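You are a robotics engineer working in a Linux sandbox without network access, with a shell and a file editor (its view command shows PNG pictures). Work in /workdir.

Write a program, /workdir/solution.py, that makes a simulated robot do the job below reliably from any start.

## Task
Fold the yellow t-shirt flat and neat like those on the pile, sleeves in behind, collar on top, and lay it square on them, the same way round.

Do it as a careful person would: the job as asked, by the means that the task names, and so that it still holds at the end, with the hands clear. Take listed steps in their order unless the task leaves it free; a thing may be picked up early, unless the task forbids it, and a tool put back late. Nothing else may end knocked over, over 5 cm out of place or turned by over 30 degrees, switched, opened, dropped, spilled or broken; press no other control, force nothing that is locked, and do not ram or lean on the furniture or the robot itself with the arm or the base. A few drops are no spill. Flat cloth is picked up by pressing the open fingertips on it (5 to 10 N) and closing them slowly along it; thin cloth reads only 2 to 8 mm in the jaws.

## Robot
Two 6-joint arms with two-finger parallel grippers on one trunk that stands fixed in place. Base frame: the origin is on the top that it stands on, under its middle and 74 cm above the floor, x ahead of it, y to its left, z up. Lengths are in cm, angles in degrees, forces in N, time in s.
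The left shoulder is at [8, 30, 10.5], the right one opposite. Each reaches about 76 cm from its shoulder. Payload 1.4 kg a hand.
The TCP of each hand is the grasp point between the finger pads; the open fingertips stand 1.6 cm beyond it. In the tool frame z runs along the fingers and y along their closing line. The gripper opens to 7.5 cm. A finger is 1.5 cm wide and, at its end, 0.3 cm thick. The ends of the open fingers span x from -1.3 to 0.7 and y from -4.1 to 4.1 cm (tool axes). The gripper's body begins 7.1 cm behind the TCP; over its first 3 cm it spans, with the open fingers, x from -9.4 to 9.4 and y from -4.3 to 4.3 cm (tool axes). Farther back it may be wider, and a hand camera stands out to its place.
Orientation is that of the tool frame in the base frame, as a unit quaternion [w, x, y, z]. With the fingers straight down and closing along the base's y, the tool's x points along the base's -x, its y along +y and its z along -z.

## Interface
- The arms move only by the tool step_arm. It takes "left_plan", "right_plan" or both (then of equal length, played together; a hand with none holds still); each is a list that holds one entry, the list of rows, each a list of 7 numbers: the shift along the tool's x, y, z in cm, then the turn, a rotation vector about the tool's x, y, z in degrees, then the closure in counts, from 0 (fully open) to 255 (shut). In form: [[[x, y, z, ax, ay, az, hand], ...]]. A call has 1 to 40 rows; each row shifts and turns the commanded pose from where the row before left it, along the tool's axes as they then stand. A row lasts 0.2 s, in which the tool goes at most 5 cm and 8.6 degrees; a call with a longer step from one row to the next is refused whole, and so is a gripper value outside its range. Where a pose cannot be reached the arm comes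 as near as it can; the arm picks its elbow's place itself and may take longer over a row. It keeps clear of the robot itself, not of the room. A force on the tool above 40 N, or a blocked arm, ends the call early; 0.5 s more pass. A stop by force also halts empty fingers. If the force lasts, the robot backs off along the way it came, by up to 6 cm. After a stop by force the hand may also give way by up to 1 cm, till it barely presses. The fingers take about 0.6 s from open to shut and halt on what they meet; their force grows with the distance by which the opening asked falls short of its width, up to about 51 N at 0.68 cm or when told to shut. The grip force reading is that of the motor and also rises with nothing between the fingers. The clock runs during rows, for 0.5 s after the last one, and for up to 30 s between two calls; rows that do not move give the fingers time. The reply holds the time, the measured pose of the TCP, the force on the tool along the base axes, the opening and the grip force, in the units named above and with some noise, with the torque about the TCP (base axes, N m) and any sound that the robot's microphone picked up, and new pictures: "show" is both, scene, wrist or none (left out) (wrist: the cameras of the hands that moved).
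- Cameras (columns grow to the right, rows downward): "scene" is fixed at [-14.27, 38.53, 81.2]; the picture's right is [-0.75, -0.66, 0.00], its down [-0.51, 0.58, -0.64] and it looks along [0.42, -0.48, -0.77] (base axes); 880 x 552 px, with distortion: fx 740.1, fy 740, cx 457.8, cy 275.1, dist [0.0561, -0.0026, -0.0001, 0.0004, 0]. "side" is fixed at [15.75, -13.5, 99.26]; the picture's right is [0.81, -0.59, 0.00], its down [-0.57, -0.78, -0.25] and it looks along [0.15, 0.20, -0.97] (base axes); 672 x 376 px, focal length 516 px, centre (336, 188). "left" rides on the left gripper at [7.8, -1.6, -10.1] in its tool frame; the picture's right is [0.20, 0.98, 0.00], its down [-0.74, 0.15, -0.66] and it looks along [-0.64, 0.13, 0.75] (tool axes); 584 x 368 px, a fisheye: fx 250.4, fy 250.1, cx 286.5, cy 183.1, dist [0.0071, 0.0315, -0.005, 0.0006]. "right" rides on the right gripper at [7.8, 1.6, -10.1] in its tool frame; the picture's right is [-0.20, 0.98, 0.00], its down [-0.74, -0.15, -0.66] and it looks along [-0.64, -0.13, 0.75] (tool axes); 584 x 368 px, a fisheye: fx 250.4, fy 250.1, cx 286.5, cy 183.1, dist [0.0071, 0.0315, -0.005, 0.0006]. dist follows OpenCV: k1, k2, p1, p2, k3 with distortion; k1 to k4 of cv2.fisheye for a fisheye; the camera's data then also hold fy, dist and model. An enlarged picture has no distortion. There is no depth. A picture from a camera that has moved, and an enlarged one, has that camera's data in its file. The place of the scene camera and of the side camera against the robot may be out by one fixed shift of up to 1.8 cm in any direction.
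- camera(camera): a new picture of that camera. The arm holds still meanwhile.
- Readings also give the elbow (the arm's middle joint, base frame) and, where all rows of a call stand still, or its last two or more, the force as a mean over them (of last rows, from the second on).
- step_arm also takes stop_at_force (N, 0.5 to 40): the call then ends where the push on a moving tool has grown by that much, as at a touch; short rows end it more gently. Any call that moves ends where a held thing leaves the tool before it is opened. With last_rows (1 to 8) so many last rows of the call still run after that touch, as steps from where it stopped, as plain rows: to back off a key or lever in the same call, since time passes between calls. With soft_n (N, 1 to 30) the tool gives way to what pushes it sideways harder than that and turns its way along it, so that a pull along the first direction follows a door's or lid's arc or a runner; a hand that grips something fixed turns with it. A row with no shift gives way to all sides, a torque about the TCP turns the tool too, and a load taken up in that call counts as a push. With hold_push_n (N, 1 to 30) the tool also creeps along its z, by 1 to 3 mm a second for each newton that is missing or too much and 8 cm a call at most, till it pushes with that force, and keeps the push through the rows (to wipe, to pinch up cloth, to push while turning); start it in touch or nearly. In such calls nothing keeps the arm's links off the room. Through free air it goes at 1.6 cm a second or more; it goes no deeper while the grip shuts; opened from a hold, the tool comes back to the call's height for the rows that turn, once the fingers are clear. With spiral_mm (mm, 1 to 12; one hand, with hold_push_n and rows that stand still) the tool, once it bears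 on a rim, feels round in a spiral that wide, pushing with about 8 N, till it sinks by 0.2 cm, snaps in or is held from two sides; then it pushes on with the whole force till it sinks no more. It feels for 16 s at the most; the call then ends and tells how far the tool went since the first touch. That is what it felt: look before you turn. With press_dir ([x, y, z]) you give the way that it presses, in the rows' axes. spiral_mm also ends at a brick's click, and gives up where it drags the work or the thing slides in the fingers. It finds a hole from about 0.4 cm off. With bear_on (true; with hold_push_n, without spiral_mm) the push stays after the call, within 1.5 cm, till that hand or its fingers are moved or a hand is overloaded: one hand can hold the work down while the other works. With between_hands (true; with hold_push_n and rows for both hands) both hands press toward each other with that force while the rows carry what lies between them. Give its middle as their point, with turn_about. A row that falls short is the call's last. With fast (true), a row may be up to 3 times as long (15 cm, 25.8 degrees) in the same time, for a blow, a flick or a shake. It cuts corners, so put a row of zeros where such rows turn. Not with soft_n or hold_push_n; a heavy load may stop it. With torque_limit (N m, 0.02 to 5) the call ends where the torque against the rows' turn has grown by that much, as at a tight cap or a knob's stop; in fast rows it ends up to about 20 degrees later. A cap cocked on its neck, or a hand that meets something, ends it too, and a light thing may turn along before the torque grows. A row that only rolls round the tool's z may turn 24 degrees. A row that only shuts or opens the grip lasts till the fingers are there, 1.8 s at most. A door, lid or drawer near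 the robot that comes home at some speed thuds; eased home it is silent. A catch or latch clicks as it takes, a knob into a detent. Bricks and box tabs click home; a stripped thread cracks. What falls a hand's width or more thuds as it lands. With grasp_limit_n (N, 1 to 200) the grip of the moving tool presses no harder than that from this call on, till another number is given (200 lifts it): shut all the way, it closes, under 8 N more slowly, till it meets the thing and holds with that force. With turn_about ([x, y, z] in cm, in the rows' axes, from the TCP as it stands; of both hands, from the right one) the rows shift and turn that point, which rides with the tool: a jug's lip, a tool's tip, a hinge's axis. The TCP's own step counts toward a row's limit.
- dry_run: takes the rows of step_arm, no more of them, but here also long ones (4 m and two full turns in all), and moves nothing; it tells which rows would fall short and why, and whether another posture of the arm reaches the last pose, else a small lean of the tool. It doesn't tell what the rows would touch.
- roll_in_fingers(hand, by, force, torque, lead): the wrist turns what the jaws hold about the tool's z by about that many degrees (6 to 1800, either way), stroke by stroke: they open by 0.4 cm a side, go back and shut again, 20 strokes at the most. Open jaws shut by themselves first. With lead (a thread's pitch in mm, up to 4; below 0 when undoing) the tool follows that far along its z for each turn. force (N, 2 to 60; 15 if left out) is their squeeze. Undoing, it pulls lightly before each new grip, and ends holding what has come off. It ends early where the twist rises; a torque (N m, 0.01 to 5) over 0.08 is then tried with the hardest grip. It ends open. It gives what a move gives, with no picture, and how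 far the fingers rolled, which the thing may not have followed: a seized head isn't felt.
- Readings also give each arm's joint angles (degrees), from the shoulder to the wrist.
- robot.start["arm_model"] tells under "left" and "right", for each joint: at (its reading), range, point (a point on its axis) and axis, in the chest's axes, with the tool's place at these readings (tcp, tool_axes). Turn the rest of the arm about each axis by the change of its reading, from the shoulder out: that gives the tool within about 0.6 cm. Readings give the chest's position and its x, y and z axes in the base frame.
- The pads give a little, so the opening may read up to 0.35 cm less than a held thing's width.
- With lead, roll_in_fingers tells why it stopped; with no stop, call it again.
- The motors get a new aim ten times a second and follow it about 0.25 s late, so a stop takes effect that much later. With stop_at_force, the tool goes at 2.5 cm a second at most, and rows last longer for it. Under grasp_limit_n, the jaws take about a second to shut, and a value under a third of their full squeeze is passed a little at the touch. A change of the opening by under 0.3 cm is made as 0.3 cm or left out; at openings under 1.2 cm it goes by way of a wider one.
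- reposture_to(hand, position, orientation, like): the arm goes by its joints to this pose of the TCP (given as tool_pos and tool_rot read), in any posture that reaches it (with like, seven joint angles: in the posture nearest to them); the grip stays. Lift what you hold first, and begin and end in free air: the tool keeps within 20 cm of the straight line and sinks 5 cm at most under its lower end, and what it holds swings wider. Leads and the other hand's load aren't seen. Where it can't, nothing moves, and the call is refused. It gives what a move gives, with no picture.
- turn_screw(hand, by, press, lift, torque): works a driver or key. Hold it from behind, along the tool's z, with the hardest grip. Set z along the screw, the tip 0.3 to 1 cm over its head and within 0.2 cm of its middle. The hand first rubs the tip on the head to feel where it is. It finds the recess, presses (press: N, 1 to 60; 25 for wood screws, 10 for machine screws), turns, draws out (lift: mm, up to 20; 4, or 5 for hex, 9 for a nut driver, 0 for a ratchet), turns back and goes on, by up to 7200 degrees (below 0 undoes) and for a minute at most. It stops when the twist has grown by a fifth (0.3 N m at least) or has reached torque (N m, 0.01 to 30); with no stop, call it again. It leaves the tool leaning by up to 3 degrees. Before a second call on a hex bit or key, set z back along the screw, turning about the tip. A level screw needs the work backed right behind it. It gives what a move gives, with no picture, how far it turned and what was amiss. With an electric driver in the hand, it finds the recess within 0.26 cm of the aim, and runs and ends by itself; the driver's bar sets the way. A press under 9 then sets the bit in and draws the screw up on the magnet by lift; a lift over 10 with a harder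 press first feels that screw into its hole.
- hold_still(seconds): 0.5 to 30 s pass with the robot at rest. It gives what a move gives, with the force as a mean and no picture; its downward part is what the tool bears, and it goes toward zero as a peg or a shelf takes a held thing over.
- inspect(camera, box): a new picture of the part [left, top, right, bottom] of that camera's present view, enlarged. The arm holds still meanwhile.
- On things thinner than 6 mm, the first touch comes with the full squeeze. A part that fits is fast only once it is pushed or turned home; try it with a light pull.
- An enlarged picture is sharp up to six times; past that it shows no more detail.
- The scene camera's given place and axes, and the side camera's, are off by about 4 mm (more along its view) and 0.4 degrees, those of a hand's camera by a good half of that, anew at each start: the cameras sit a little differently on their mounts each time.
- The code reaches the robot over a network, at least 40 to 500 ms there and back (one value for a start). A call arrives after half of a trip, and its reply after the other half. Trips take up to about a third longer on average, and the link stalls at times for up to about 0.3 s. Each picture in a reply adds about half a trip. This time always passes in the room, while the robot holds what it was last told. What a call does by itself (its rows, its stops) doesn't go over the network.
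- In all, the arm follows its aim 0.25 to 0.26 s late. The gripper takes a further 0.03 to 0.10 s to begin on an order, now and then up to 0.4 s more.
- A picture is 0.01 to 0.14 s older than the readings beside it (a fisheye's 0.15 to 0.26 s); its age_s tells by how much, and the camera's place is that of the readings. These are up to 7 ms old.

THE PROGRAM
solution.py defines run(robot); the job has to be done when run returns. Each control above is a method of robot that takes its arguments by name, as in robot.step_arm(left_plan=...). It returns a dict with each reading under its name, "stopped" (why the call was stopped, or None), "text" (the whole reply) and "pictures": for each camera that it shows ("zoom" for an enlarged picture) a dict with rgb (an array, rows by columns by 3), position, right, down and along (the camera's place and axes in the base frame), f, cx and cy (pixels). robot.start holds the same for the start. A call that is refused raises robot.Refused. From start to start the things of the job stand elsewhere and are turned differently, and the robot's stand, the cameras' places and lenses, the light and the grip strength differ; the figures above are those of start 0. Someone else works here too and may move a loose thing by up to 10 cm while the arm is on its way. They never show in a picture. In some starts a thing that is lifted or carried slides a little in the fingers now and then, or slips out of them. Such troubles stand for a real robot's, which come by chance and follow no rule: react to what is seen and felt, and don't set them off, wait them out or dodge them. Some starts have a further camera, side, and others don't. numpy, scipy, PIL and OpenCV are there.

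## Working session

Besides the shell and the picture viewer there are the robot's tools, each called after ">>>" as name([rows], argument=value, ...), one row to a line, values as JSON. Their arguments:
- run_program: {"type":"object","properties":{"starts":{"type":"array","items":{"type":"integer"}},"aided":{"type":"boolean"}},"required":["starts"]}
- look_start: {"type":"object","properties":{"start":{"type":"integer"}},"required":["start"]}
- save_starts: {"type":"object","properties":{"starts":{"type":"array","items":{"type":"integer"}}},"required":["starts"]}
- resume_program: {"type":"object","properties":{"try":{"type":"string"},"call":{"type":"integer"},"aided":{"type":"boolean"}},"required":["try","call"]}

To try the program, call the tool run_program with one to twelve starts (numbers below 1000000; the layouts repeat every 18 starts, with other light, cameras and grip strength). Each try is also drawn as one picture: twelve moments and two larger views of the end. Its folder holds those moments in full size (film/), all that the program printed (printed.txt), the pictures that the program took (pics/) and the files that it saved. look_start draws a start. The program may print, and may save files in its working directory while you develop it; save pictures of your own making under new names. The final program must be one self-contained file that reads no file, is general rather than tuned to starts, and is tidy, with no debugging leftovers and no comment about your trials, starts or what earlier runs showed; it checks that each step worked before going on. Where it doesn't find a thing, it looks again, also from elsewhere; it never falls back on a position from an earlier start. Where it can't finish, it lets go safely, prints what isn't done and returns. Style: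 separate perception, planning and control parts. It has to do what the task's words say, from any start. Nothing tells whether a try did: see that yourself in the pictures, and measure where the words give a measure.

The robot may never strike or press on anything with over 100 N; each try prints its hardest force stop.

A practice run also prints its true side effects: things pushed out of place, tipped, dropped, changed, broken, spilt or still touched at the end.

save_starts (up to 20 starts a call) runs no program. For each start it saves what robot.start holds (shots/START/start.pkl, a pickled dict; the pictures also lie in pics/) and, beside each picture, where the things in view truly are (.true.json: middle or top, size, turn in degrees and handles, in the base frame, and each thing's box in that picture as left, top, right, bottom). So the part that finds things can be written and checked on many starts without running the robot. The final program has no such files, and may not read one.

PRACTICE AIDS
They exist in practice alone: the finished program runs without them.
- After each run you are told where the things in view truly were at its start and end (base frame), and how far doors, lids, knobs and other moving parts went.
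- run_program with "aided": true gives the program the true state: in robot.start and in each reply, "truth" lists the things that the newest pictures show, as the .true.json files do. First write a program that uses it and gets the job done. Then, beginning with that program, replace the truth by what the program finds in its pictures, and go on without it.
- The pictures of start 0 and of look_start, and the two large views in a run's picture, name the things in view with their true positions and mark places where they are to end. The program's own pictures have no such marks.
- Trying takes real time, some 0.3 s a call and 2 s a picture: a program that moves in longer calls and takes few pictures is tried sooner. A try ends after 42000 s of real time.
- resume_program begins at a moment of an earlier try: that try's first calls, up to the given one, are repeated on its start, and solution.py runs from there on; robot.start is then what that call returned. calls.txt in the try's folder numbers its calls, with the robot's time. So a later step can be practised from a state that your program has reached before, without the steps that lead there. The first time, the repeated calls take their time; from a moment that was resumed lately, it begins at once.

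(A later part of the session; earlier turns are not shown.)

```bash
cd /workdir && sed -n 1,360p src/c_plan.py
```

```text
# ======================================================================================
# Planning
# ======================================================================================

REAR_LIMIT = -19.0
PACKET_LENGTH = 22.0  # The shirt is folded to this length; it grows a little as it is turned over.
SCOOP_DEPTH = 5.6
MOST_TURN = 90.0
MOST_CREASES = 7.0

# Stops of a hand that takes the packet between the pile and the arm's foot: how far past its last place, how far across from the
# pile's middle, its height, and the fingers' slant and tilt. Collar first into a tight gap, the packet has to lean on the pile.
UPRIGHT_PASSAGE = [(-np.inf, -14.5, 10.7, 0, 0), (-15, -13.5, 11.7, 0, 10), (-6, -13.3, 11.7, 0, 10), (3, -13.3, 11.7, 0, 10),
                   (1, -12.5, 11.7, 0, 0), (1, -8.5, 11.6, -20, 0), (0, -3.5, 10.4, -35, 0)]
LEANING_PASSAGE = [(-np.inf, -17.0, 9.2, 10, 0), (-8.5, -15.0, 9.6, 5, 8), (-6, -12.0, 11.0, -5, 10), (-4, -8.5, 12.3, -20, 10),
                   (-2, -4.5, 12.7, -30, 10), (3, -4.5, 12.7, -30, 15), (2, -2.5, 10.0, -35, 15), (1, 1.0, 8.0, -50, 15)]


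@dataclass(frozen=True)
class Aim:
    """A hand's goal: fingertip place, turn about the vertical, lean of the fingers toward x and y, and opening."""
    pos: np.ndarray
    yaw: float = 0.0
    lean: tuple = (0.0, 0.0)
    gap: float = 0.0

    @staticmethod
    def of(vector):
        return Aim(vector[:3], vector[3], tuple(vector[4:6]), vector[6])

    def vector(self):
        return np.r_[self.pos, self.yaw, self.lean, self.gap]

    def to(self, pos=None, **changes):
        return replace(self, pos=np.array(self.pos if pos is None else pos, float), **changes)

    def raised(self, by, **changes):
        return self.to(self.pos + by * UP, **changes)

    def carried(self, pivot, place, turn):
        """The shut hand, moved along with a point of the table plane to a new place and turned about it."""
        return Aim(place + at_height(turned(self.pos[:2] - pivot, turn), 0.0), self.yaw + turn, tuple(turned(self.lean, turn)))


@dataclass(frozen=True)
class Leg:
    """A stretch of motion to these aims; with swing it goes round the arms' feet instead of straight."""
    aims: dict
    speed: float = 45.0
    seconds: float = 0.2
    swing: bool = False


@dataclass(frozen=True)
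class Grasp:
    """A pinch on the cloth: its middle, the direction of the closing line, and the opening to begin with."""
    point: np.ndarray
    closing: float
    gap: float


def leaning(lean):
    lean = np.radians(lean)
    axis = np.stack([lean[..., 1], -lean[..., 0], 0 * lean[..., 0]], -1)
    return Rotation.from_rotvec(axis.reshape(-1, 3)).as_matrix().reshape(axis.shape + (3,))


def orientation(yaws, leans):
    return leaning(leans) @ Rotation.from_rotvec(yaws[:, None] * UP, degrees=True).as_matrix() @ FINGERS_DOWN


def orient(chain, aims, tilts=np.arange(0.0, 150.0, 1.5)):
    """Tool orientations for aim vectors, tilted outward as far as the arm's reach demands; the tilt is inf if none will do."""
    rots = leaning(unit(aims[:, :2] - chain.foot)[:, None] * tilts[:, None]) @ orientation(aims[:, 3], aims[:, 4:6])[:, None]
    slack = chain.slack(aims[:, None, :3], rots)
    best, rows = np.argmax(np.minimum(slack, 4.0) - 0.06 * tilts, axis=1), np.arange(len(aims))
    return rots[rows, best], np.where(slack[rows, best] > 1, tilts[best], np.inf)


def aim_at(chain, pos, rot, gap):
    """The aim with this fingertip place and tool orientation."""
    lean = unit(rot[:2, 2]) * np.degrees(np.arccos(np.clip(-rot[2, 2], -1, 1)))
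    yaw = angle_of((leaning(lean).T @ rot @ FINGERS_DOWN)[:2, 0])
    return Aim(pos, chain.bearing(pos) + wrapped(yaw - chain.bearing(pos)), tuple(lean), gap)


def between(chain, start, end, shares, swing):
    """Aim vectors at these shares of the way, which runs straight or, with swing, round the arm's foot."""
    aims = start + shares[:, None] * (end - start)
    if swing:
        ends = np.array([start[:2], end[:2]])
        radius = np.interp(shares, (0, 1), length(ends - chain.foot))
        aims[:, :2] = chain.foot + radius[:, None] * heading(np.interp(shares, (0, 1), chain.bearing(ends)))
    return aims


def nearer_hand(place):
    return "left" if place[1] > 0 else "right"


def off_the_foot(chain, place, radius):
    """The place, moved forward if need be to lie this far from the arm's foot."""
    least = chain.foot[0] + np.sqrt(max(radius ** 2 - (place[1] - chain.foot[1]) ** 2, 0))
    return np.array([least, *place[1:]]) if length(place[:2] - chain.foot) < radius else place


class Site:
    """The table top, the part of it where the fingers can work, and the lane between its side edge and the pile.

    reach is how far ahead the arms may go: out over the front edge, unless the top is so deep that it may end at a wall."""

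    def __init__(self, edges, pile=None):
        self.pile, (self.front, right, left) = pile, edges
        x, y = GRID[..., 0], GRID[..., 1]
        self.table = (x < self.front) & (y > right) & (y < left)
        self.taken = pile.outside(GRID) < 3.0 if pile else np.zeros_like(self.table)
        stand = (length(GRID[..., None, :] - POSTS[:, :2]) < POSTS[:, 3] + 6.5).any(-1)
        self.free = grown(self.table & ~stand & ~self.taken, -0.75)
        others = y[self.taken & (x > PLATE_X[1])]
        self.lane = np.max(np.r_[others[others < 0] + 3, right, -32]), np.min(np.r_[others[others > 0] - 3, left, 32])
        self.reach = self.front + 12 if self.front < 52.4 else self.front - 3
        self.centre = np.array([min(self.front, 48.0) - 16, self.middle(46)])

    def middle(self, span):
        """The y nearest to straight ahead at which something this wide fits into the lane."""
        low, high = self.lane[0] + span / 2, self.lane[1] - span / 2
        return np.clip(0, low, high) if low < high else (low + high) / 2

    def open_side(self):
        """The sign of y, in the pile's frame, on its side toward the middle of the table."""
        return 1 if self.pile.local(self.centre)[1] > 0 else -1

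    def fold_shift(self):
        """The y, in a face-down shirt's frame, midway between its side folds. It allows for the collar's sag as the shirt is turned over."""
        return -0.6 * self.open_side()

    def has_room(self, packet):
        """Whether a packet can lie so, clear of pile and stand and with at most its corners beyond the table's edge."""
        rim = packet.place(packet.rim())
        return (self.pile.outside(rim).min() > 0.5 and rim[:, 0].max() < self.front + 4.5 and plate_gap(rim).min() > -0.8
                and (length(rim[:, None] - POSTS[:, :2]) > POSTS[:, 3] - 1.8).all() and packet.outside(POSTS).min() > 0)


class Postures:
    """Picks turns and leans of the hands that the arms can take without meeting the stand or each other."""

    def __init__(self, chains, site):
        self.chains, self.site = chains, site
        self.ease = dict.fromkeys(HANDS, 0.0)

    def _judge(self, hand, aims, tilts, tight=False):
        """The cost of each aim vector (inf where it cannot be taken) and the arm's balls there; tight spares no room to the robot."""
        chain = self.chains[hand]
        rots, tilt = orient(chain, aims, tilts)
        balls = chain.balls(aims[:, :3], rots, aims[:, 6] if tight else FULL_GAP)
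        inside = (balls[..., 0] - chain.radii > REAR_LIMIT) & (balls[..., 0] + chain.radii < self.site.reach)
        ground = 0.5 + (PILE_HEIGHT + 0.5) * on_grid(self.site.taken, np.nan_to_num(balls))
        inside[:, FINGER_BALLS:] &= (balls[..., 2] - chain.radii > ground)[:, FINGER_BALLS:]
        room, roll = chain.clearance(balls), abs(aims[:, 3] - chain.bearing(aims))
        cost = 0.3 * tilt + 6 * np.maximum(4 - room, 0) + 0.5 * np.maximum(roll - 95, 0)
        return np.where((room > (0.0 if tight else 1.5)) & (roll < 150) & inside.all(-1), cost, np.inf), balls

    def _gap(self, left, right):
        radii = self.chains["left"].radii
        return (length(left[..., :, None, :] - right[..., None, :, :]) - radii - radii[:, None]).min((-2, -1))

    def strains(self, hand, aims, exact=False, tight=False):
        """The cost of each of these aims; with exact, no tilt for the sake of reach is allowed."""
        return self._judge(hand, np.array([aim.vector() for aim in aims]), np.arange(0.0, 1 if exact else 61, 3), tight)[0]

    def strain(self, hand, aims, exact=False):
        return self.strains(hand, aims, exact).max()

    def facing(self, hand, place, yaw):
        """This yaw, give or take full turns, as the wrist takes it at that place."""
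        bearing = self.chains[hand].bearing(place)
        return bearing + wrapped(yaw - bearing)

    def pressing(self, hand, aim):
        """The aim, so far under the surface that the soft arm presses on it with a few newtons."""
        return aim.raised(self.ease[hand] - min(0.35 + (length(aim.pos[:2] - self.chains[hand].foot) / 35) ** 2, 2.0))

    def splayed(self, aims, twists=(0,)):
        """The cost and the aims of two hands, leant toward each other and twisted just so far that their bodies keep clear."""
        line, options = unit(aims["left"].pos - aims["right"].pos)[:2], {}
        lean, twist = grid_of(np.arange(-12, 43, 3), twists).T
        for hand, aim in aims.items():
            rows = np.tile(aim.vector(), (len(lean), 1))
            rows[:, 3:6] += np.c_[twist, -SIDE[hand] * lean[:, None] * line]
            options[hand] = self._shortlist(hand, rows, 0.15 * abs(lean) + 0.003 * lean ** 2 + 0.5 * abs(twist), np.arange(0.0, 50, 3))
        cost, best = self._cheapest(options, 2.5)
        return cost, best or aims

    def _ways(self, hand, start, end):
        """The best few ways by one stop between two aim vectors: their costs, stops, and the arm's balls along them."""
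        chain, shares, stops, detours = self.chains[hand], np.arange(1, 7) / 6, [], []
        for travelled, rolled, wider in itertools.product((0.5, 0.15, 0.85), (0.5, 0.0, 1.0), (0, 5, -5, 10, -10)):
            stop = between(chain, start, end, np.array([travelled]), True)[0]
            stop[:2] += wider * unit(stop[:2] - chain.foot)
            stop[2] = max(stop[2], min(max(start[2], end[2]), 13.0))
            stop[3:6] = start[3:6] + rolled * (end - start)[3:6]
            stops.append(stop)
            detours.append(abs(wider) + 10 * abs(travelled - 0.5) + 10 * abs(rolled - 0.5))
        aims = np.array([[between(chain, start, stop, shares, True), between(chain, stop, end, shares, True)] for stop in stops])
        strain, balls = self._judge(hand, aims.reshape(-1, len(start)), np.arange(0.0, 120, 6))
        cost = np.minimum(strain, 150).reshape(len(stops), -1).sum(1) / 3 + detours
        order = np.argsort(cost)[:14]
        return cost[order], np.array(stops)[order], balls.reshape(len(stops), -1, *balls.shape[1:])[order]

    def route(self, starts, ends):
        """Two legs through free air from the aims of both hands to the new aims of one or both."""
        costs, stops, balls = zip(*(self._ways(hand, starts[hand].vector(), ends.get(hand, starts[hand]).vector()) for hand in HANDS))
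        crowding = np.nan_to_num(np.maximum(2.5 - self._gap(balls[0][:, None], balls[1]), 0)).sum(-1)
        picks = np.unravel_index(np.argmin(costs[0][:, None] + costs[1] + 20 * crowding), crowding.shape)
        middle = {hand: Aim.of(rows[i]) for hand, rows, i in zip(HANDS, stops, picks) if hand in ends}
        return [Leg(middle, 60, swing=True), Leg(ends, 60, swing=True)]

    def _shortlist(self, hand, aims, cost, tilts):
        strain, balls = self._judge(hand, aims, tilts)
        cost = cost + strain
        order = np.argsort(cost)[:min(150, np.isfinite(cost).sum())]
        return aims[order], cost[order], balls[order]

    def _cheapest(self, options, room=2.2):
        """The total cost and the aims of the best options that keep clear of each other; (inf, None) if there are none."""
        if any(len(cost) == 0 for _, cost, _ in options.values()):
            return np.inf, None
        picks = dict.fromkeys(options, 0)
        if len(options) == 2:
            (_, left_cost, left), (_, right_cost, right) = (options[hand] for hand in HANDS)
            best = np.inf
            for i in range(len(left)):
                if left_cost[i] + right_cost[0] >= best:
                    break
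                clear = np.flatnonzero(self._gap(left[i], right) > room)
                if len(clear) and left_cost[i] + right_cost[clear[0]] < best:
                    best, picks = left_cost[i] + right_cost[clear[0]], {"left": i, "right": clear[0]}
            if best == np.inf:
                return np.inf, None
        return (sum(options[hand][1][i] for hand, i in picks.items()),
                {hand: Aim.of(options[hand][0][i]) for hand, i in picks.items()})

    def for_pinch(self, grasps, turn=0.0, twist_cost=1.0):
        """Aims with both fingertips level on the table, leaving the wrists room to turn the cloth afterwards."""
        options = {}
        for hand, grasp in grasps.items():
            twist, lean = grid_of(np.arange(-180, 180, 10), np.arange(-45, 61, 7.5)).T
            yaw = self.facing(hand, grasp.point, grasp.closing - 90 + twist)
            aims = np.tile(Aim(at_height(grasp.point, 0.0), gap=grasp.gap).vector(), (len(yaw), 1))
            aims[:, 3], aims[:, 4:6] = yaw, heading(yaw) * lean[:, None]
            tips = np.array([grasp.point + side * (grasp.gap / 2 + 0.3) * heading(yaw + 90) for side in (1, -1)])
            cost = twist_cost * abs(wrapped(twist, 180)) + 0.3 * abs(lean) + 0.015 * lean ** 2 + sum(60 * ~on_grid(self.site.table, tip) for tip in tips)
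            cost = np.where((on_grid(self.site.taken, tips) | (plate_gap(tips) < 2.0)).any(0), np.inf, cost)
            cost = cost + 0.1 * abs(yaw + turn + 20 * SIDE[hand])
            options[hand] = self._shortlist(hand, aims, cost, np.zeros(1))
        return self._cheapest(options, 5.0)

    def share(self, grasps):
        """Gives one or two grasps to the hands that take them best. Returns their aims, or None."""
        results = []
        for hands in (HANDS, HANDS[::-1]):
            given = dict(zip(hands, grasps))
            turn = wrapped(90 - angle_of(given["left"].point - given["right"].point)) if len(given) == 2 else 0.0
            cost, aims = self.for_pinch(given, turn) if abs(turn) < 115 else (np.inf, None)
            results.append((cost + 0.5 * abs(turn) - 0.3 * sum(SIDE[h] * g.point[1] for h, g in given.items()), aims))
        return min(results, key=lambda result: result[0])[1]

    def near(self, wishes):
        """The free aims nearest to these; a place too near the stand is moved forward."""
        for forward in range(0, 12, 2):
            options = {}
            for hand, wish in wishes.items():
                change = grid_of(np.arange(-135, 136, 15), *2 * [np.arange(-30, 31, 15)])
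                aims = np.tile(wish.vector(), (len(change), 1))
                aims[:, :3] = off_the_foot(self.chains[hand], wish.pos, 11.0 if wish.pos[2] < 5 else 14.0) + [forward, 0, 0]
                aims[:, 3:6] += change
                cost = abs(change[:, 0]) + 1.2 * length(change[:, 1:])
                options[hand] = self._shortlist(hand, aims, cost, np.arange(0.0, 150.0, 6.0))
            aims = self._cheapest(options)[1]
            if aims:
                return aims
        return wishes

    def abreast(self, span, spare, yaws, x, z):
        """Both hands at this x and z, so far apart across the table, and with so much to spare in the lane."""
        middle = self.site.middle(span + spare)
        return self.near({hand: Aim(np.array([x, middle + SIDE[hand] * span / 2, z]), yaws[hand]) for hand in HANDS})

    def lookout(self, cameras, slab):
        """The aim from which the nearer hand's camera (a view in the tool's frame) best shows this slab from above."""
        hand = nearer_hand(slab.middle())
        camera = cameras[hand]
        poses = grid_of(self.chains[hand].bearing(slab.middle()) + np.arange(-105, 106, 15), *2 * [np.arange(-45, 46, 15)])
        rots = orientation(poses[:, 0], poses[:, 1:])
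        offsets = grid_of(*2 * [np.arange(-12, 13, 4)])
        tips = at_height(slab.middle() + offsets[:, None], 45.0) - rots @ camera.pos
        rim = at_height(slab.place(FOLDED.middle + 1.4 * (FOLDED.points[::4] - FOLDED.middle)), PILE_HEIGHT + 1)
        shown = sampled(camera.clear, camera.project((rim - tips[..., None, :]) @ rots).reshape(len(offsets), -1, 2))
        cost = 150 * (1 - shown.reshape(tips.shape[:2] + (-1,)).mean(-1)) + length(offsets)[:, None]
        offset, pose = np.unravel_index(np.argsort(cost, axis=None)[:8000], cost.shape)
        aims = np.c_[tips[offset, pose], poses[pose], np.zeros(len(pose))]
        return self._cheapest({hand: self._shortlist(hand, aims, cost[offset, pose], np.zeros(1))})[1] or self.near({hand: Aim.of(aims[0])})

    def close_look(self, slab, rim_height):
        """An aim low over a folded shirt, where errors of the arm's readings shift its camera and its fingertips alike."""
        hand, side = nearer_hand(self.site.pile.middle()), self.site.open_side()
        place = slab.middle() + 4.0 * heading(self.site.pile.angle + 90 * side)
        yaw = self.facing(hand, place, self.site.pile.angle - 90 * side)
        return self.near({hand: Aim(at_height(place, rim_height + 6.4), yaw, tuple(-10 * heading(yaw)))})


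def edge_grasp(point, inward, depth):
    """A pinch across the rim, with the inner finger this far on the cloth."""
    gap = min(depth + 2.0, FULL_GAP)
    return Grasp(point + (depth - gap / 2) * inward, angle_of(inward), gap)


def usable_corners(outline, site):
    index, angle, inward = outline.corners()
    index = index[on_grid(site.free, outline.rim[index] + 1.5 * inward[index])]
    return outline.rim[index], inward[index], angle[index]


def corner_grasps(outline, site, released, depth, rng):
    """Choices of one or two pinches on an unrecognised shirt, best first, given where the hands last let go of it.

    What hung lowest lies farthest from there, and is a true corner of the shirt."""
    points, inward, angle = usable_corners(outline, site)
    merit = rng.normal(0, 0.5, len(points)) - 0.04 * angle
    picks = []
    if len(points) and len(released) == 2:
        height = abs((points - released[0]) @ turned(unit(released[0] - released[1]), 90))
        apex = np.argmax(height + merit)
        ends = [np.argmax(merit - length(points - place)) for place in released]
        ends.sort(key=lambda i: rng.normal(0, 2) - length(points[i] - points[apex]))
        picks = [[apex, end] for end in ends if height[apex] > 9 and length(points[apex] - points[end]) > 22]
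        merit += height
    elif len(points) and len(released) == 1:
        far = np.argmax(length(points - released[0]) + merit)
        near = np.argmax(length(points - points[far]) + merit)
        picks = [[far, near]] if length(points[far] - points[near]) > 38 else []
        merit += length(points - released[0])
    else:
        merit += 0.3 * np.minimum(points[:, 0], 24)
        depth += 1.0
    choices = [[edge_grasp(points[i], inward[i], depth) for i in pick] for pick in picks + list(np.argsort(-merit)[:, None])]
    cells = GRID[grown(outline.mask, -1.5) & site.free]
    if len(cells):
        choices.append([Grasp(cells[np.argmin(length(cells - site.centre))], 90.0, FULL_GAP)])
    return choices


def fold_line(side):
    """The shoulder end and the hem end of a side fold, in the pattern."""
    return np.array([[2.8, side * 9.5], [SHIRT_LENGTH, side * 10.6]])


def open_fold_line(outline, match, site):
    """Both ends of a side fold's line on the table, if the shirt lies open around them; else None."""
```

```bash
cd /workdir && sed -n 360,710p src/c_plan.py
```

```text
    """Both ends of a side fold's line on the table, if the shirt lies open around them; else None."""
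    best, line = 0.0, None
    for side in (1, -1):
        landmarks = np.array([NECK, HEM]) * [1, side]
        shifts = [local_shift(outline, match, length(OPEN.points - mark) < 8, 1.6) for mark in landmarks]
        ends = match.place(fold_line(side) + shifts - [0, site.fold_shift()])
        gaps, nearest = cKDTree(outline.rim).query(ends)
        ends = outline.rim[nearest]
        fits = [match.fit[length(OPEN.points - mark) < 8].mean() for mark in landmarks]
        merit = min(fits) + match.fit[side * OPEN.points[:, 1] > FOLDED_WIDTH / 2].mean()
        if min(fits) > 0.45 and gaps.max() < 1.0 and merit > 1.2 and ends[:, 0].mean() > best and on_grid(site.free, ends).all():
            best, line = ends[:, 0].mean(), ends
    return line


def line_grasps(ends, hem_inset):
    """Pinches that gather the cloth into a ridge along the line from a point of the shoulder to one of the hem."""
    along = unit(ends[1] - ends[0])
    return [Grasp(end + inset * along, angle_of(along) + 90, 4.2) for end, inset in zip(ends, (2.2, -hem_inset))]


def side_grasps(outline, match, site, depth):
    """Choices of pinches at the top and the bottom of one side of a recognised shirt, best first."""
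    places, inward = match.place(OPEN.points), -turned(OPEN.normals, match.angle)
    seam = OPEN.points[:, 0] < SHIRT_LENGTH - 0.1
    lying = (ndimage.uniform_filter1d(match.fit, 3, mode="wrap") > 0.55) & seam & (abs(OPEN.points[:, 1]) > NECK[1])
    points, inward, local = places[lying], inward[lying], OPEN.points[lying]
    doubt = np.zeros(len(points))
    tips, tip_inward, _ = usable_corners(outline, site)
    if len(tips):
        gap, nearest = OPEN.tree.query(match.local(tips))
        points, inward = np.r_[points, tips], np.r_[inward, tip_inward]
        local, doubt = np.r_[local, OPEN.points[nearest]], np.r_[doubt, np.where(gap < 5, gap, np.inf)]
    doubt += np.where(on_grid(site.free, points + inward), 0.4 * np.maximum(24 - points[:, 0], 0), np.inf)
    choices = []
    for side in (1, -1) if len(points) else ():
        wanted = np.array([fold_line(side)[0], [SHIRT_LENGTH - 1.5, side * HEM[1]]])
        cost = length((local - wanted[:, None]) * [[[1.4, 0.7]], [[1.0, 1.0]]]) + doubt
        top, bottom = cost.argmin(1)
        if cost[0, top] < 23 and cost[1, bottom] < 14:
            choices.append((cost[0, top] + cost[1, bottom], [edge_grasp(points[i], inward[i], depth) for i in (top, bottom)]))
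    return [grasps for _, grasps in sorted(choices, key=lambda choice: choice[0])]


def shoulder_grasps(outline, match, site, depth):
    """Pinches on the rim nearest to where the far shoulder and hem corner belong, whether or not they lie flat."""
    free = np.flatnonzero(on_grid(site.free, outline.rim - outline.normals) & outline.sure)
    wanted = match.place(np.array([(6.0, 16.0), HEM]) * [1, far_side(match)])
    picks = free[length(outline.rim[free] - wanted[:, None]).argmin(1)] if len(free) else []
    return [[edge_grasp(outline.rim[i], -outline.normals[i], depth) for i in picks]] if len(picks) else []


def sleeve_grasps(outline, match, site, depth):
    """Choices of one pinch, the nearest to a sleeve's tip first. Hanging from there brings front and back into line again."""
    points, inward, _ = usable_corners(outline, site)
    return [[edge_grasp(points[i], inward[i], depth)] for i in np.argsort(length(abs(match.local(points)) - SLEEVE_TIP))]


def far_side(frame):
    """The sign of y, in a shirt's frame, on the side away from the robot."""
    return 1 if wrapped(frame.angle) < 0 else -1


def plan_fetch(postures, outline, pile):
    """A pinch on a shirt that lies on or beside the pile, or None."""
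    depth, beside = depth_of(outline.mask), pile.outside(GRID)
    cost = np.where((depth > 1) & (abs(beside) > 2) & postures.site.table, 0.1 * length(GRID - postures.site.centre) - np.minimum(depth, 5), np.inf)
    while cost.min() < np.inf:
        cell = np.unravel_index(np.argmin(cost), cost.shape)
        point = at_height(GRID[cell], (PILE_HEIGHT + 0.5) * (beside[cell] < 0))
        options = [(hand, Aim(point, postures.facing(hand, point, pile.angle + quarter), gap=6.0)) for hand in HANDS for quarter in (0, 90, 180, 270)
                   if (pile.outside(point[:2] + np.outer([3, -3], heading(pile.angle + quarter + 90))) * np.sign(beside[cell])).min() > 1]
        strains = [postures.strain(hand, [aim], exact=True) for hand, aim in options]
        if min(strains, default=np.inf) < np.inf:
            return dict([options[np.argmin(strains)]])
        cost[length(GRID - point[:2]) < 4] = np.inf
    return None


def plan_shove(postures, packet, goal):
    """A hand's aims before and after it slides the packet toward a goal by pressing on it; or None.

    The fingers press where the friction under the shirt has its line of action, so that the cloth keeps its shape."""
    depth, middle = -packet.outside(GRID), packet.middle()
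    cells, inner = GRID[depth > 0], GRID[depth > min(8.0, depth.max() - 0.5)]
    turn = np.clip(wrapped(goal.angle - packet.angle), -MOST_TURN, MOST_TURN)
    moved = Frame(goal.middle(), turn)
    slip = unit(moved.place(cells - middle) - cells)
    pull, moment = slip.mean(0), (turned(cells - middle, 90) * slip).sum(1).mean()
    point = inner[np.argmin(length(inner - middle - turned(pull, -90) * moment / (pull @ pull + 0.1)))]
    start, end = at_height(point, 0.6), at_height(moved.place(point - middle), 0.6)
    options = [(hand, Aim(start, yaw, gap=FULL_GAP), Aim(end, yaw + 1.08 * turn, gap=FULL_GAP))
               for hand in HANDS for yaw in postures.chains[hand].bearing(start) + np.arange(-105, 106, 15)]
    costs = [postures.strain(hand, aims, exact=True) + 0.3 * length(start[:2] - postures.chains[hand].foot)
             + 0.1 * abs(wrapped(aims[0].yaw - packet.angle, 180)) for hand, *aims in options]
    hand, *aims = options[np.argmin(costs)]
    return [{hand: aim} for aim in aims] if min(costs) < np.inf else None


def plan_slide(postures, frame, goal, lead):
    """Both hands' aims before and after they slide the shirt at full length from one frame to another; or None.

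    They press so far from its middle line, on the side that goes ahead, since cloth can be pulled but not pushed."""
    middle = np.array([SHIRT_LENGTH / 2, 0])
    side = np.sign(frame.local(goal.place(middle))[1])
    for reach in (13.5, 11.5, 9.5):
        spots = {hand: middle + [-far_side(frame) * SIDE[hand] * reach, side * lead] for hand in HANDS}
        costs, aims = zip(*(postures.splayed({hand: Aim(at_height(where.place(spot), 0.6), wrapped(where.angle + 90, 180), gap=FULL_GAP)
                                              for hand, spot in spots.items()}) for where in (frame, goal)))
        if max(costs) < 15:
            return aims
    return None


@dataclass
class Flip:
    """How both hands take an edge of the shirt and lay it over.

    ends are the hands' last places in the shirt's frame, way is their direction on the table,
    and still marks the part of the rim that stays lying."""
    aims: dict
    ends: dict
    way: np.ndarray
    height: float
    slant: float
    still: np.ndarray

    def drag(self):
        """How far the inner fingers draw the shirt along as they close."""
        return -0.42 * np.mean([aim.gap for aim in self.aims.values()]) * self.way

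    def course(self, postures, frame):
        """The cost and the stops of the hands' arcs over a shirt that lies in this frame.

        In the last two they open and brush on over the edge, so that it lies down flat."""
        runs = {hand: frame.place(self.ends[hand]) - aim.pos[:2] for hand, aim in self.aims.items()}
        costs, stops = zip(*(postures.splayed({
            hand: Aim(at_height(aim.pos[:2] + share * runs[hand] + beyond * self.way, self.height + rise * min(length(runs[hand]), 21.0)),
                      aim.yaw, tuple(aim.lean - leant * self.slant * self.way), 2.5 * (beyond > 0))
            for hand, aim in self.aims.items()}, range(-24, 25, 12))
            for share, beyond, rise, leant in ((0.25, 0, 0.29, 0), (0.57, 0, 0.36, 0.2), (0.83, 0, 0.23, 0.6), (1, 0, 0, 1), (1, 1, 0.01, 0.8), (1, 6, 0, 0))))
        return sum(costs), stops


def near_fold(match, site):
    """How far from its middle line a face-down shirt's near side should be folded."""
    return FOLDED_WIDTH / 2 - far_side(match) * site.fold_shift()


def near_side_flaw(outline, match, site):
    """The worst fault of the near side's fold, as a multiple of what is allowed."""
    ends, bulge = folded_edge(outline, match, -far_side(match))
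    top, bottom = ends - near_fold(match, site)
    log("NOTE near", *ends.round(1), bulge.round(1))  # dev
    return max(abs(top) / 1.5, abs(bottom) / 2.0, abs(top - bottom) / 2.5, bulge / 1.3)


def far_side_flaw(match):
    """How much of the rim that should lie open is out of place, as a multiple of what is allowed."""
    return (1 - match.fit[far_side(match) * OPEN.points[:, 1] > -6].mean()) / 0.25


def place_for_side_flip(match, site):
    """Where the shirt has to lie for the fingers to find room on the table at its far sleeve; None if they do as it is."""
    side, limit = far_side(match), min(site.front - 1.3, site.reach - 6.5, 48.7)
    tip = np.array(SLEEVE_TIP) * [1, side]
    if match.place(tip)[0] < limit:
        return None
    angle = -side * 86.0
    return Frame(np.array([limit - 1.2 - turned(tip, angle)[0], site.middle(40) - 2 * side - turned(OPEN.middle, angle)[1]]), angle)


def side_flip_grasps(outline, match):
    """Pinches across the tip of the far sleeve and the far side seam, at the hem."""
    side = far_side(match)
    inward, local = -side * heading(match.angle + 90), match.local(outline.rim) * [1, side]
    unfit = 50 * (outline.normals @ inward > -0.5)
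    corner = local[np.argmax(local @ [0.6, 0.8])]
    tip, seam = (outline.rim[np.argmin(length(local - wanted) + unfit)] for wanted in ((SLEEVE_TIP[0], 30.0), corner - (2.0, 0.0)))
    return [Grasp(tip + 1.3 * inward, angle_of(inward), 4.6), edge_grasp(seam, inward, 3.0)]


def plan_side_flip(postures, outline, match):
    """The flip of the far side about a line that runs parallel to the near fold, or None."""
    side, aims = far_side(match), postures.share(side_flip_grasps(outline, match))
    if aims is None:
        return None
    ends, near = {}, folded_edge(outline, match, -side)[0]
    for hand, aim in aims.items():
        x, y = match.local(aim.pos) * [1, side]
        fold = FOLDED_WIDTH - np.interp(x, (0, SHIRT_LENGTH), near) + 0.5 * (near[0] - near_fold(match, postures.site))
        ends[hand] = x, side * (2 * fold - y + aim.gap / 2)
    slant = np.clip(3 * (match.place(list(ends.values()))[:, 0].min() - 10), 0, 25)
    return Flip(aims, ends, -side * heading(match.angle + 90), 1.6, slant, side * match.local(outline.rim)[:, 1] < 6)


def plan_hem_flip(postures, outline, strip):
    """The flip of a strip's hem onto its shoulders, or None where the two arms have no room for it."""
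    side, way, depth = far_side(strip), -heading(strip.angle), 3.2
    across = {hand: -SIDE[hand] * (strip.width / 2 - 2.6) for hand in HANDS}
    grasps = {hand: edge_grasp(strip.place([strip.length + strip.skew * y / strip.width, y]), way, depth) for hand, y in across.items()}
    cost, aims = postures.splayed({hand: Aim(at_height(grasp.point, 0.0), wrapped(strip.angle + side * 90), gap=grasp.gap)
                                   for hand, grasp in grasps.items()})
    ends = {hand: (2 * PACKET_LENGTH - strip.length + depth + 1.8, y) for hand, y in across.items()}
    flip = Flip(aims, ends, way, 2.5, 0.0, strip.local(outline.rim)[:, 0] < 26)
    return flip if cost < 25 and flip.course(postures, Frame(strip.origin + flip.drag(), strip.angle))[0] < 135 else None


def place_for_hem_flip(postures, outline, strip):
    """Where the strip has to lie for that flip, or None."""
    sign = -far_side(strip)
    for dx, dy, turn in sorted(itertools.product((0, -2, 2), (0, -2, 2, 4, 6, 8), (0, -6, 8)), key=lambda d: length(np.array(d) * [1, 1, 0.3])):
        goal = strip.moved([29 + dx, sign * (dy - 4)], sign * (112 + turn))
        if not postures.site.taken[goal.outside(GRID) < -1].any() and plan_hem_flip(postures, outline, goal):
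            return goal
    return None


@dataclass
class Turnover:
    """How a hand takes the face-down packet beside the pile by its outer side and turns it over onto the pile like a page.

    way is the direction of that turn (the sign of y in the pile's frame) and roll tells which finger goes under the packet.
    The fingers point ahead by slant and toward its folded end by skew, and it lies by offset farther that way than the pile."""
    postures: Postures
    pile: Slab
    hand: str
    way: int
    roll: int
    slant: float
    skew: float
    offset: float

    def _aim(self, slab, x, y, z, slant, gap=0.0, tilt=0.0):
        """An aim at x along and y across from a slab's middle, with the fingers slanting ahead and tilted along it."""
        along, ahead = at_height(heading(slab.angle + np.array([0, 90 * self.way])), 0.0)
        (upright, forward), (square, aside) = heading(slant), heading(self.skew + tilt)
        fingers = aside * along + square * (forward * ahead - upright * UP)
        closing = self.roll * (upright * ahead + forward * UP)
        return aim_at(self.postures.chains[self.hand], at_height(slab.middle(), z) + x * along + y * ahead,
                      np.stack([np.cross(closing, fingers), closing, fingers], -1), gap)

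    def _eased(self, stops, aheads=(0,), tilts=(0,), tight=False):
        """The mean cost and the aims of stops about the pile's middle, each moved ahead, steepened or tilted as the arm needs."""
        changes, costs, aims = grid_of([0], aheads, [0], np.arange(-20, 61, 5), [0], tilts), [], []
        for stop in stops:
            options = [self._aim(self.pile, *option) for option in np.pad(stop, (0, 6 - len(stop))) + changes]
            cost = self.postures.strains(self.hand, options, stop[2] < 8, tight) + abs(changes) @ [0, 12.0 if tight else 3.0, 0, 0.15, 0, 1.0]
            costs.append(cost.min())
            aims.append(options[np.argmin(cost)])
        return np.mean(costs), aims

    def _passes_foot(self):
        """Whether the arm's foot leaves the packet no room to stand beside the pile."""
        site = self.postures.site
        return not site.has_room(replace(site.pile, origin=site.pile.place([0, self.way * -14.3]), width=7.0))

    def _rise(self, x, y, end):
        """The cost and the aims with which the hand stands the packet up, draws it along the pile's side and leans it over the edge.

        Its lower edge trails, so the hand goes over the mark and comes back."""
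        pile, first, slide, on = self.postures.site.pile, (x, y + 3, 6.0, 22), end - x, np.sign(end - x)
        if not self._passes_foot():
            over = np.clip(0.3 * slide, -2, 2)
            return self._eased([first, (x, -17.0, 9.2, 10), (end + over, -16.5, 9.4, 10, 0, np.clip(slide, -10, 10)),
                                (end + over / 2, -13.0, 11.2, -5), (end + over / 2, -8.5, 11.6, -20), (end, -3.5, 10.4, -35)], range(5), (0, -10, 10))
        passage = LEANING_PASSAGE if on < 0 and plate_gap(pile.place(pile.rim())).min() < 5 else UPRIGHT_PASSAGE
        stops = [(end + on * max(over, -abs(slide)), *stop, 0, on * tilt) for over, *stop, tilt in passage]
        return self._eased([first, *stops], np.arange(0, 4.5, 0.75), (0, 10 * on), tight=True)

    def berth(self, packet):
        """Where the packet has to lie."""
        gap = min(1.8 + 0.1 * abs(self.offset) + 0.15 * abs(wrapped(self.pile.angle - self.postures.site.pile.angle)), 2.8)
        apart = (self.pile.width + packet.width) / 2 + gap
        return packet.moved(self.pile.place([self.pile.length / 2 + self.offset, -self.way * apart]), self.pile.angle)

    def scoop(self, packet):
        """The aims with a fingertip on the table beside the packet, with that finger under it, and with the hand shut."""
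        def aim(depth, z, gap):
            ahead, up = gap / 2 * heading(self.slant)
            x = (1.5 + 0.25 * (depth - SCOOP_DEPTH)) * np.tan(np.radians(self.skew)) + packet.length / 2 - 11.7
            return self._aim(packet, x, depth + ahead - packet.width / 2, z + up, self.slant, gap)

        return [aim(-2.5, 0.0, FULL_GAP), aim(SCOOP_DEPTH, 0.0, FULL_GAP), aim(SCOOP_DEPTH, 2.0, 0.0)]

    def arc(self, packet, aside=0.0, up=0.0):
        """The cost and the aims with which the hand stands the packet up beside the pile, lays it over, and leaves.

        The packet is to land by aside (along the pile's y) from where it would otherwise; the fingers stay higher by up."""
        x, y = self.pile.local(self.scoop(packet)[-1].pos) * [1, self.way] - [self.pile.length / 2, 0]
        end = np.array([x + self.pile.length / 2 - self.pile.local(packet.middle())[0],
                        packet.width / 2 - SCOOP_DEPTH + self.way * aside + (0.3 if self._passes_foot() else -0.6)])
        off = np.array([-np.tan(np.radians(self.skew)), 1.0])
        lay = [(*end - [0, 3], 7.8 + up, -50), (*end, 6.1 + up, -60)]
        leave = [(*end + 1.5 * off, 6.7 + up, -60, 3.0), (*end + 9 * off, 6.9 + up, -60, 3.0), (*end + 9 * off, 13.0, -30, 3.0)]
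        costs, aims = zip(self._rise(x, y, end[0]), self._eased(lay + leave, tilts=(0, -10, 10)))
        return max(costs), aims[0], aims[1][:len(lay)], aims[1][len(lay):]

    def cost(self, packet):
        berth = self.berth(packet)
        strain = self.postures.strain(self.hand, self.scoop(berth), exact=True) if self.postures.site.has_room(berth) else np.inf
        return 0.4 * strain + 45 - self.slant + 0.3 * abs(self.skew) + 4 * abs(self.offset)


def plan_turnover(postures, along, turn):
    """The best turnover of a packet of the pile's size, or None. It aims as if the pile lay shifted along itself and turned by so much."""
    pile = postures.site.pile
    pile = pile.moved(pile.middle() + along * heading(pile.angle), pile.angle + turn)
    plans = [Turnover(postures, pile, nearer_hand(pile.middle()), -postures.site.open_side(), *choice)
             for choice in itertools.product((1, -1), (45, 40, 35, 30), range(-40, 41, 10), np.arange(-24, 25, 1.5))]
    costs = np.array([plan.cost(pile) for plan in plans])
    best = np.argsort(costs)[:40]
    costs = costs[best] + [3 * plans[i].arc(plans[i].berth(pile))[0] for i in best]
    return plans[best[np.argmin(costs)]] if costs.min() < np.inf else None


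def plan_strokes(postures, laid, creases, earlier):
    """Aims with which the fingertips brush across the shirt on the pile, toward the side by which it was held and its corner there.

    Each round is lower than the earlier ones, and so more likely to drag the shirt: there are no more than the creases call for."""
    pile, way = postures.site.pile, -postures.site.open_side()
    hand, held, z = nearer_hand(pile.middle()), way * pile.local(GRID)[..., 1] > -1, max(7.1 - 0.33 * earlier, 6.1)
    smooth = area_of(creases & held) < 1.5 + 1.75 * earlier and abs(laid.skew) < 2
    if earlier > 4 or earlier and smooth or area_of(creases & ~held) > MOST_CREASES:
        return []
    yaw = postures.facing(hand, pile.middle(), pile.angle + 90 * way)
    return [postures.near({hand: Aim(at_height(pile.place([x, way * y]), height), yaw, gap=4.5)})
            for start, end in ((5.5, 5.5), (12.5, 12.5), (16.0, 21.0))
            for x, y, height in ((start, 0, 12.5), (start, 0, z + 0.4), (end, 12, z), (end, 12, 12.5))]


def laid_flaw(plan, outline, creases, laid, pile):
    """The worst fault of the shirt on the pile, as a multiple of what is allowed."""
    collar, middle = pile.local(laid.place([[0, laid.collar], [laid.length / 2, 0]]))[:, 1]
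    faults = [*pile.edge_errors(outline.rim), laid.length - pile.length, laid.width - pile.width, uncovered(plan, outline), laid.skew,
              laid.collar, collar - middle, laid.overhang, 1 - laid.fill, wrapped(laid.angle - pile.angle), area_of(creases)]
    return (np.abs(faults) / (10 * [2.5] + [1.5, 0.11, 9.0, MOST_CREASES])).max() if print_area(outline, laid) > 8 else np.inf


def plan_carry(postures, packet, goal):
    """The placing nearest to the goal to which a hand can slide the packet straight, and its aims for that (None if there is none)."""
    turn = wrapped(goal.angle - packet.angle)
    for shift in sorted(grid_of(*2 * [np.arange(-30, 31, 3)]), key=length):
        way = [packet.moved(packet.middle() + share * (goal.middle() + shift - packet.middle()),
                            packet.angle + share * np.clip(turn, -MOST_TURN, MOST_TURN)) for share in np.linspace(1, 0.2, 7)]
        stages = length(shift) >= min(abs(turn) // 30 * 3, 9) and all(map(postures.site.has_room, way)) and plan_shove(postures, packet, way[0])
        if stages:
            return way[0], stages
    return goal, plan_shove(postures, packet, goal)
```

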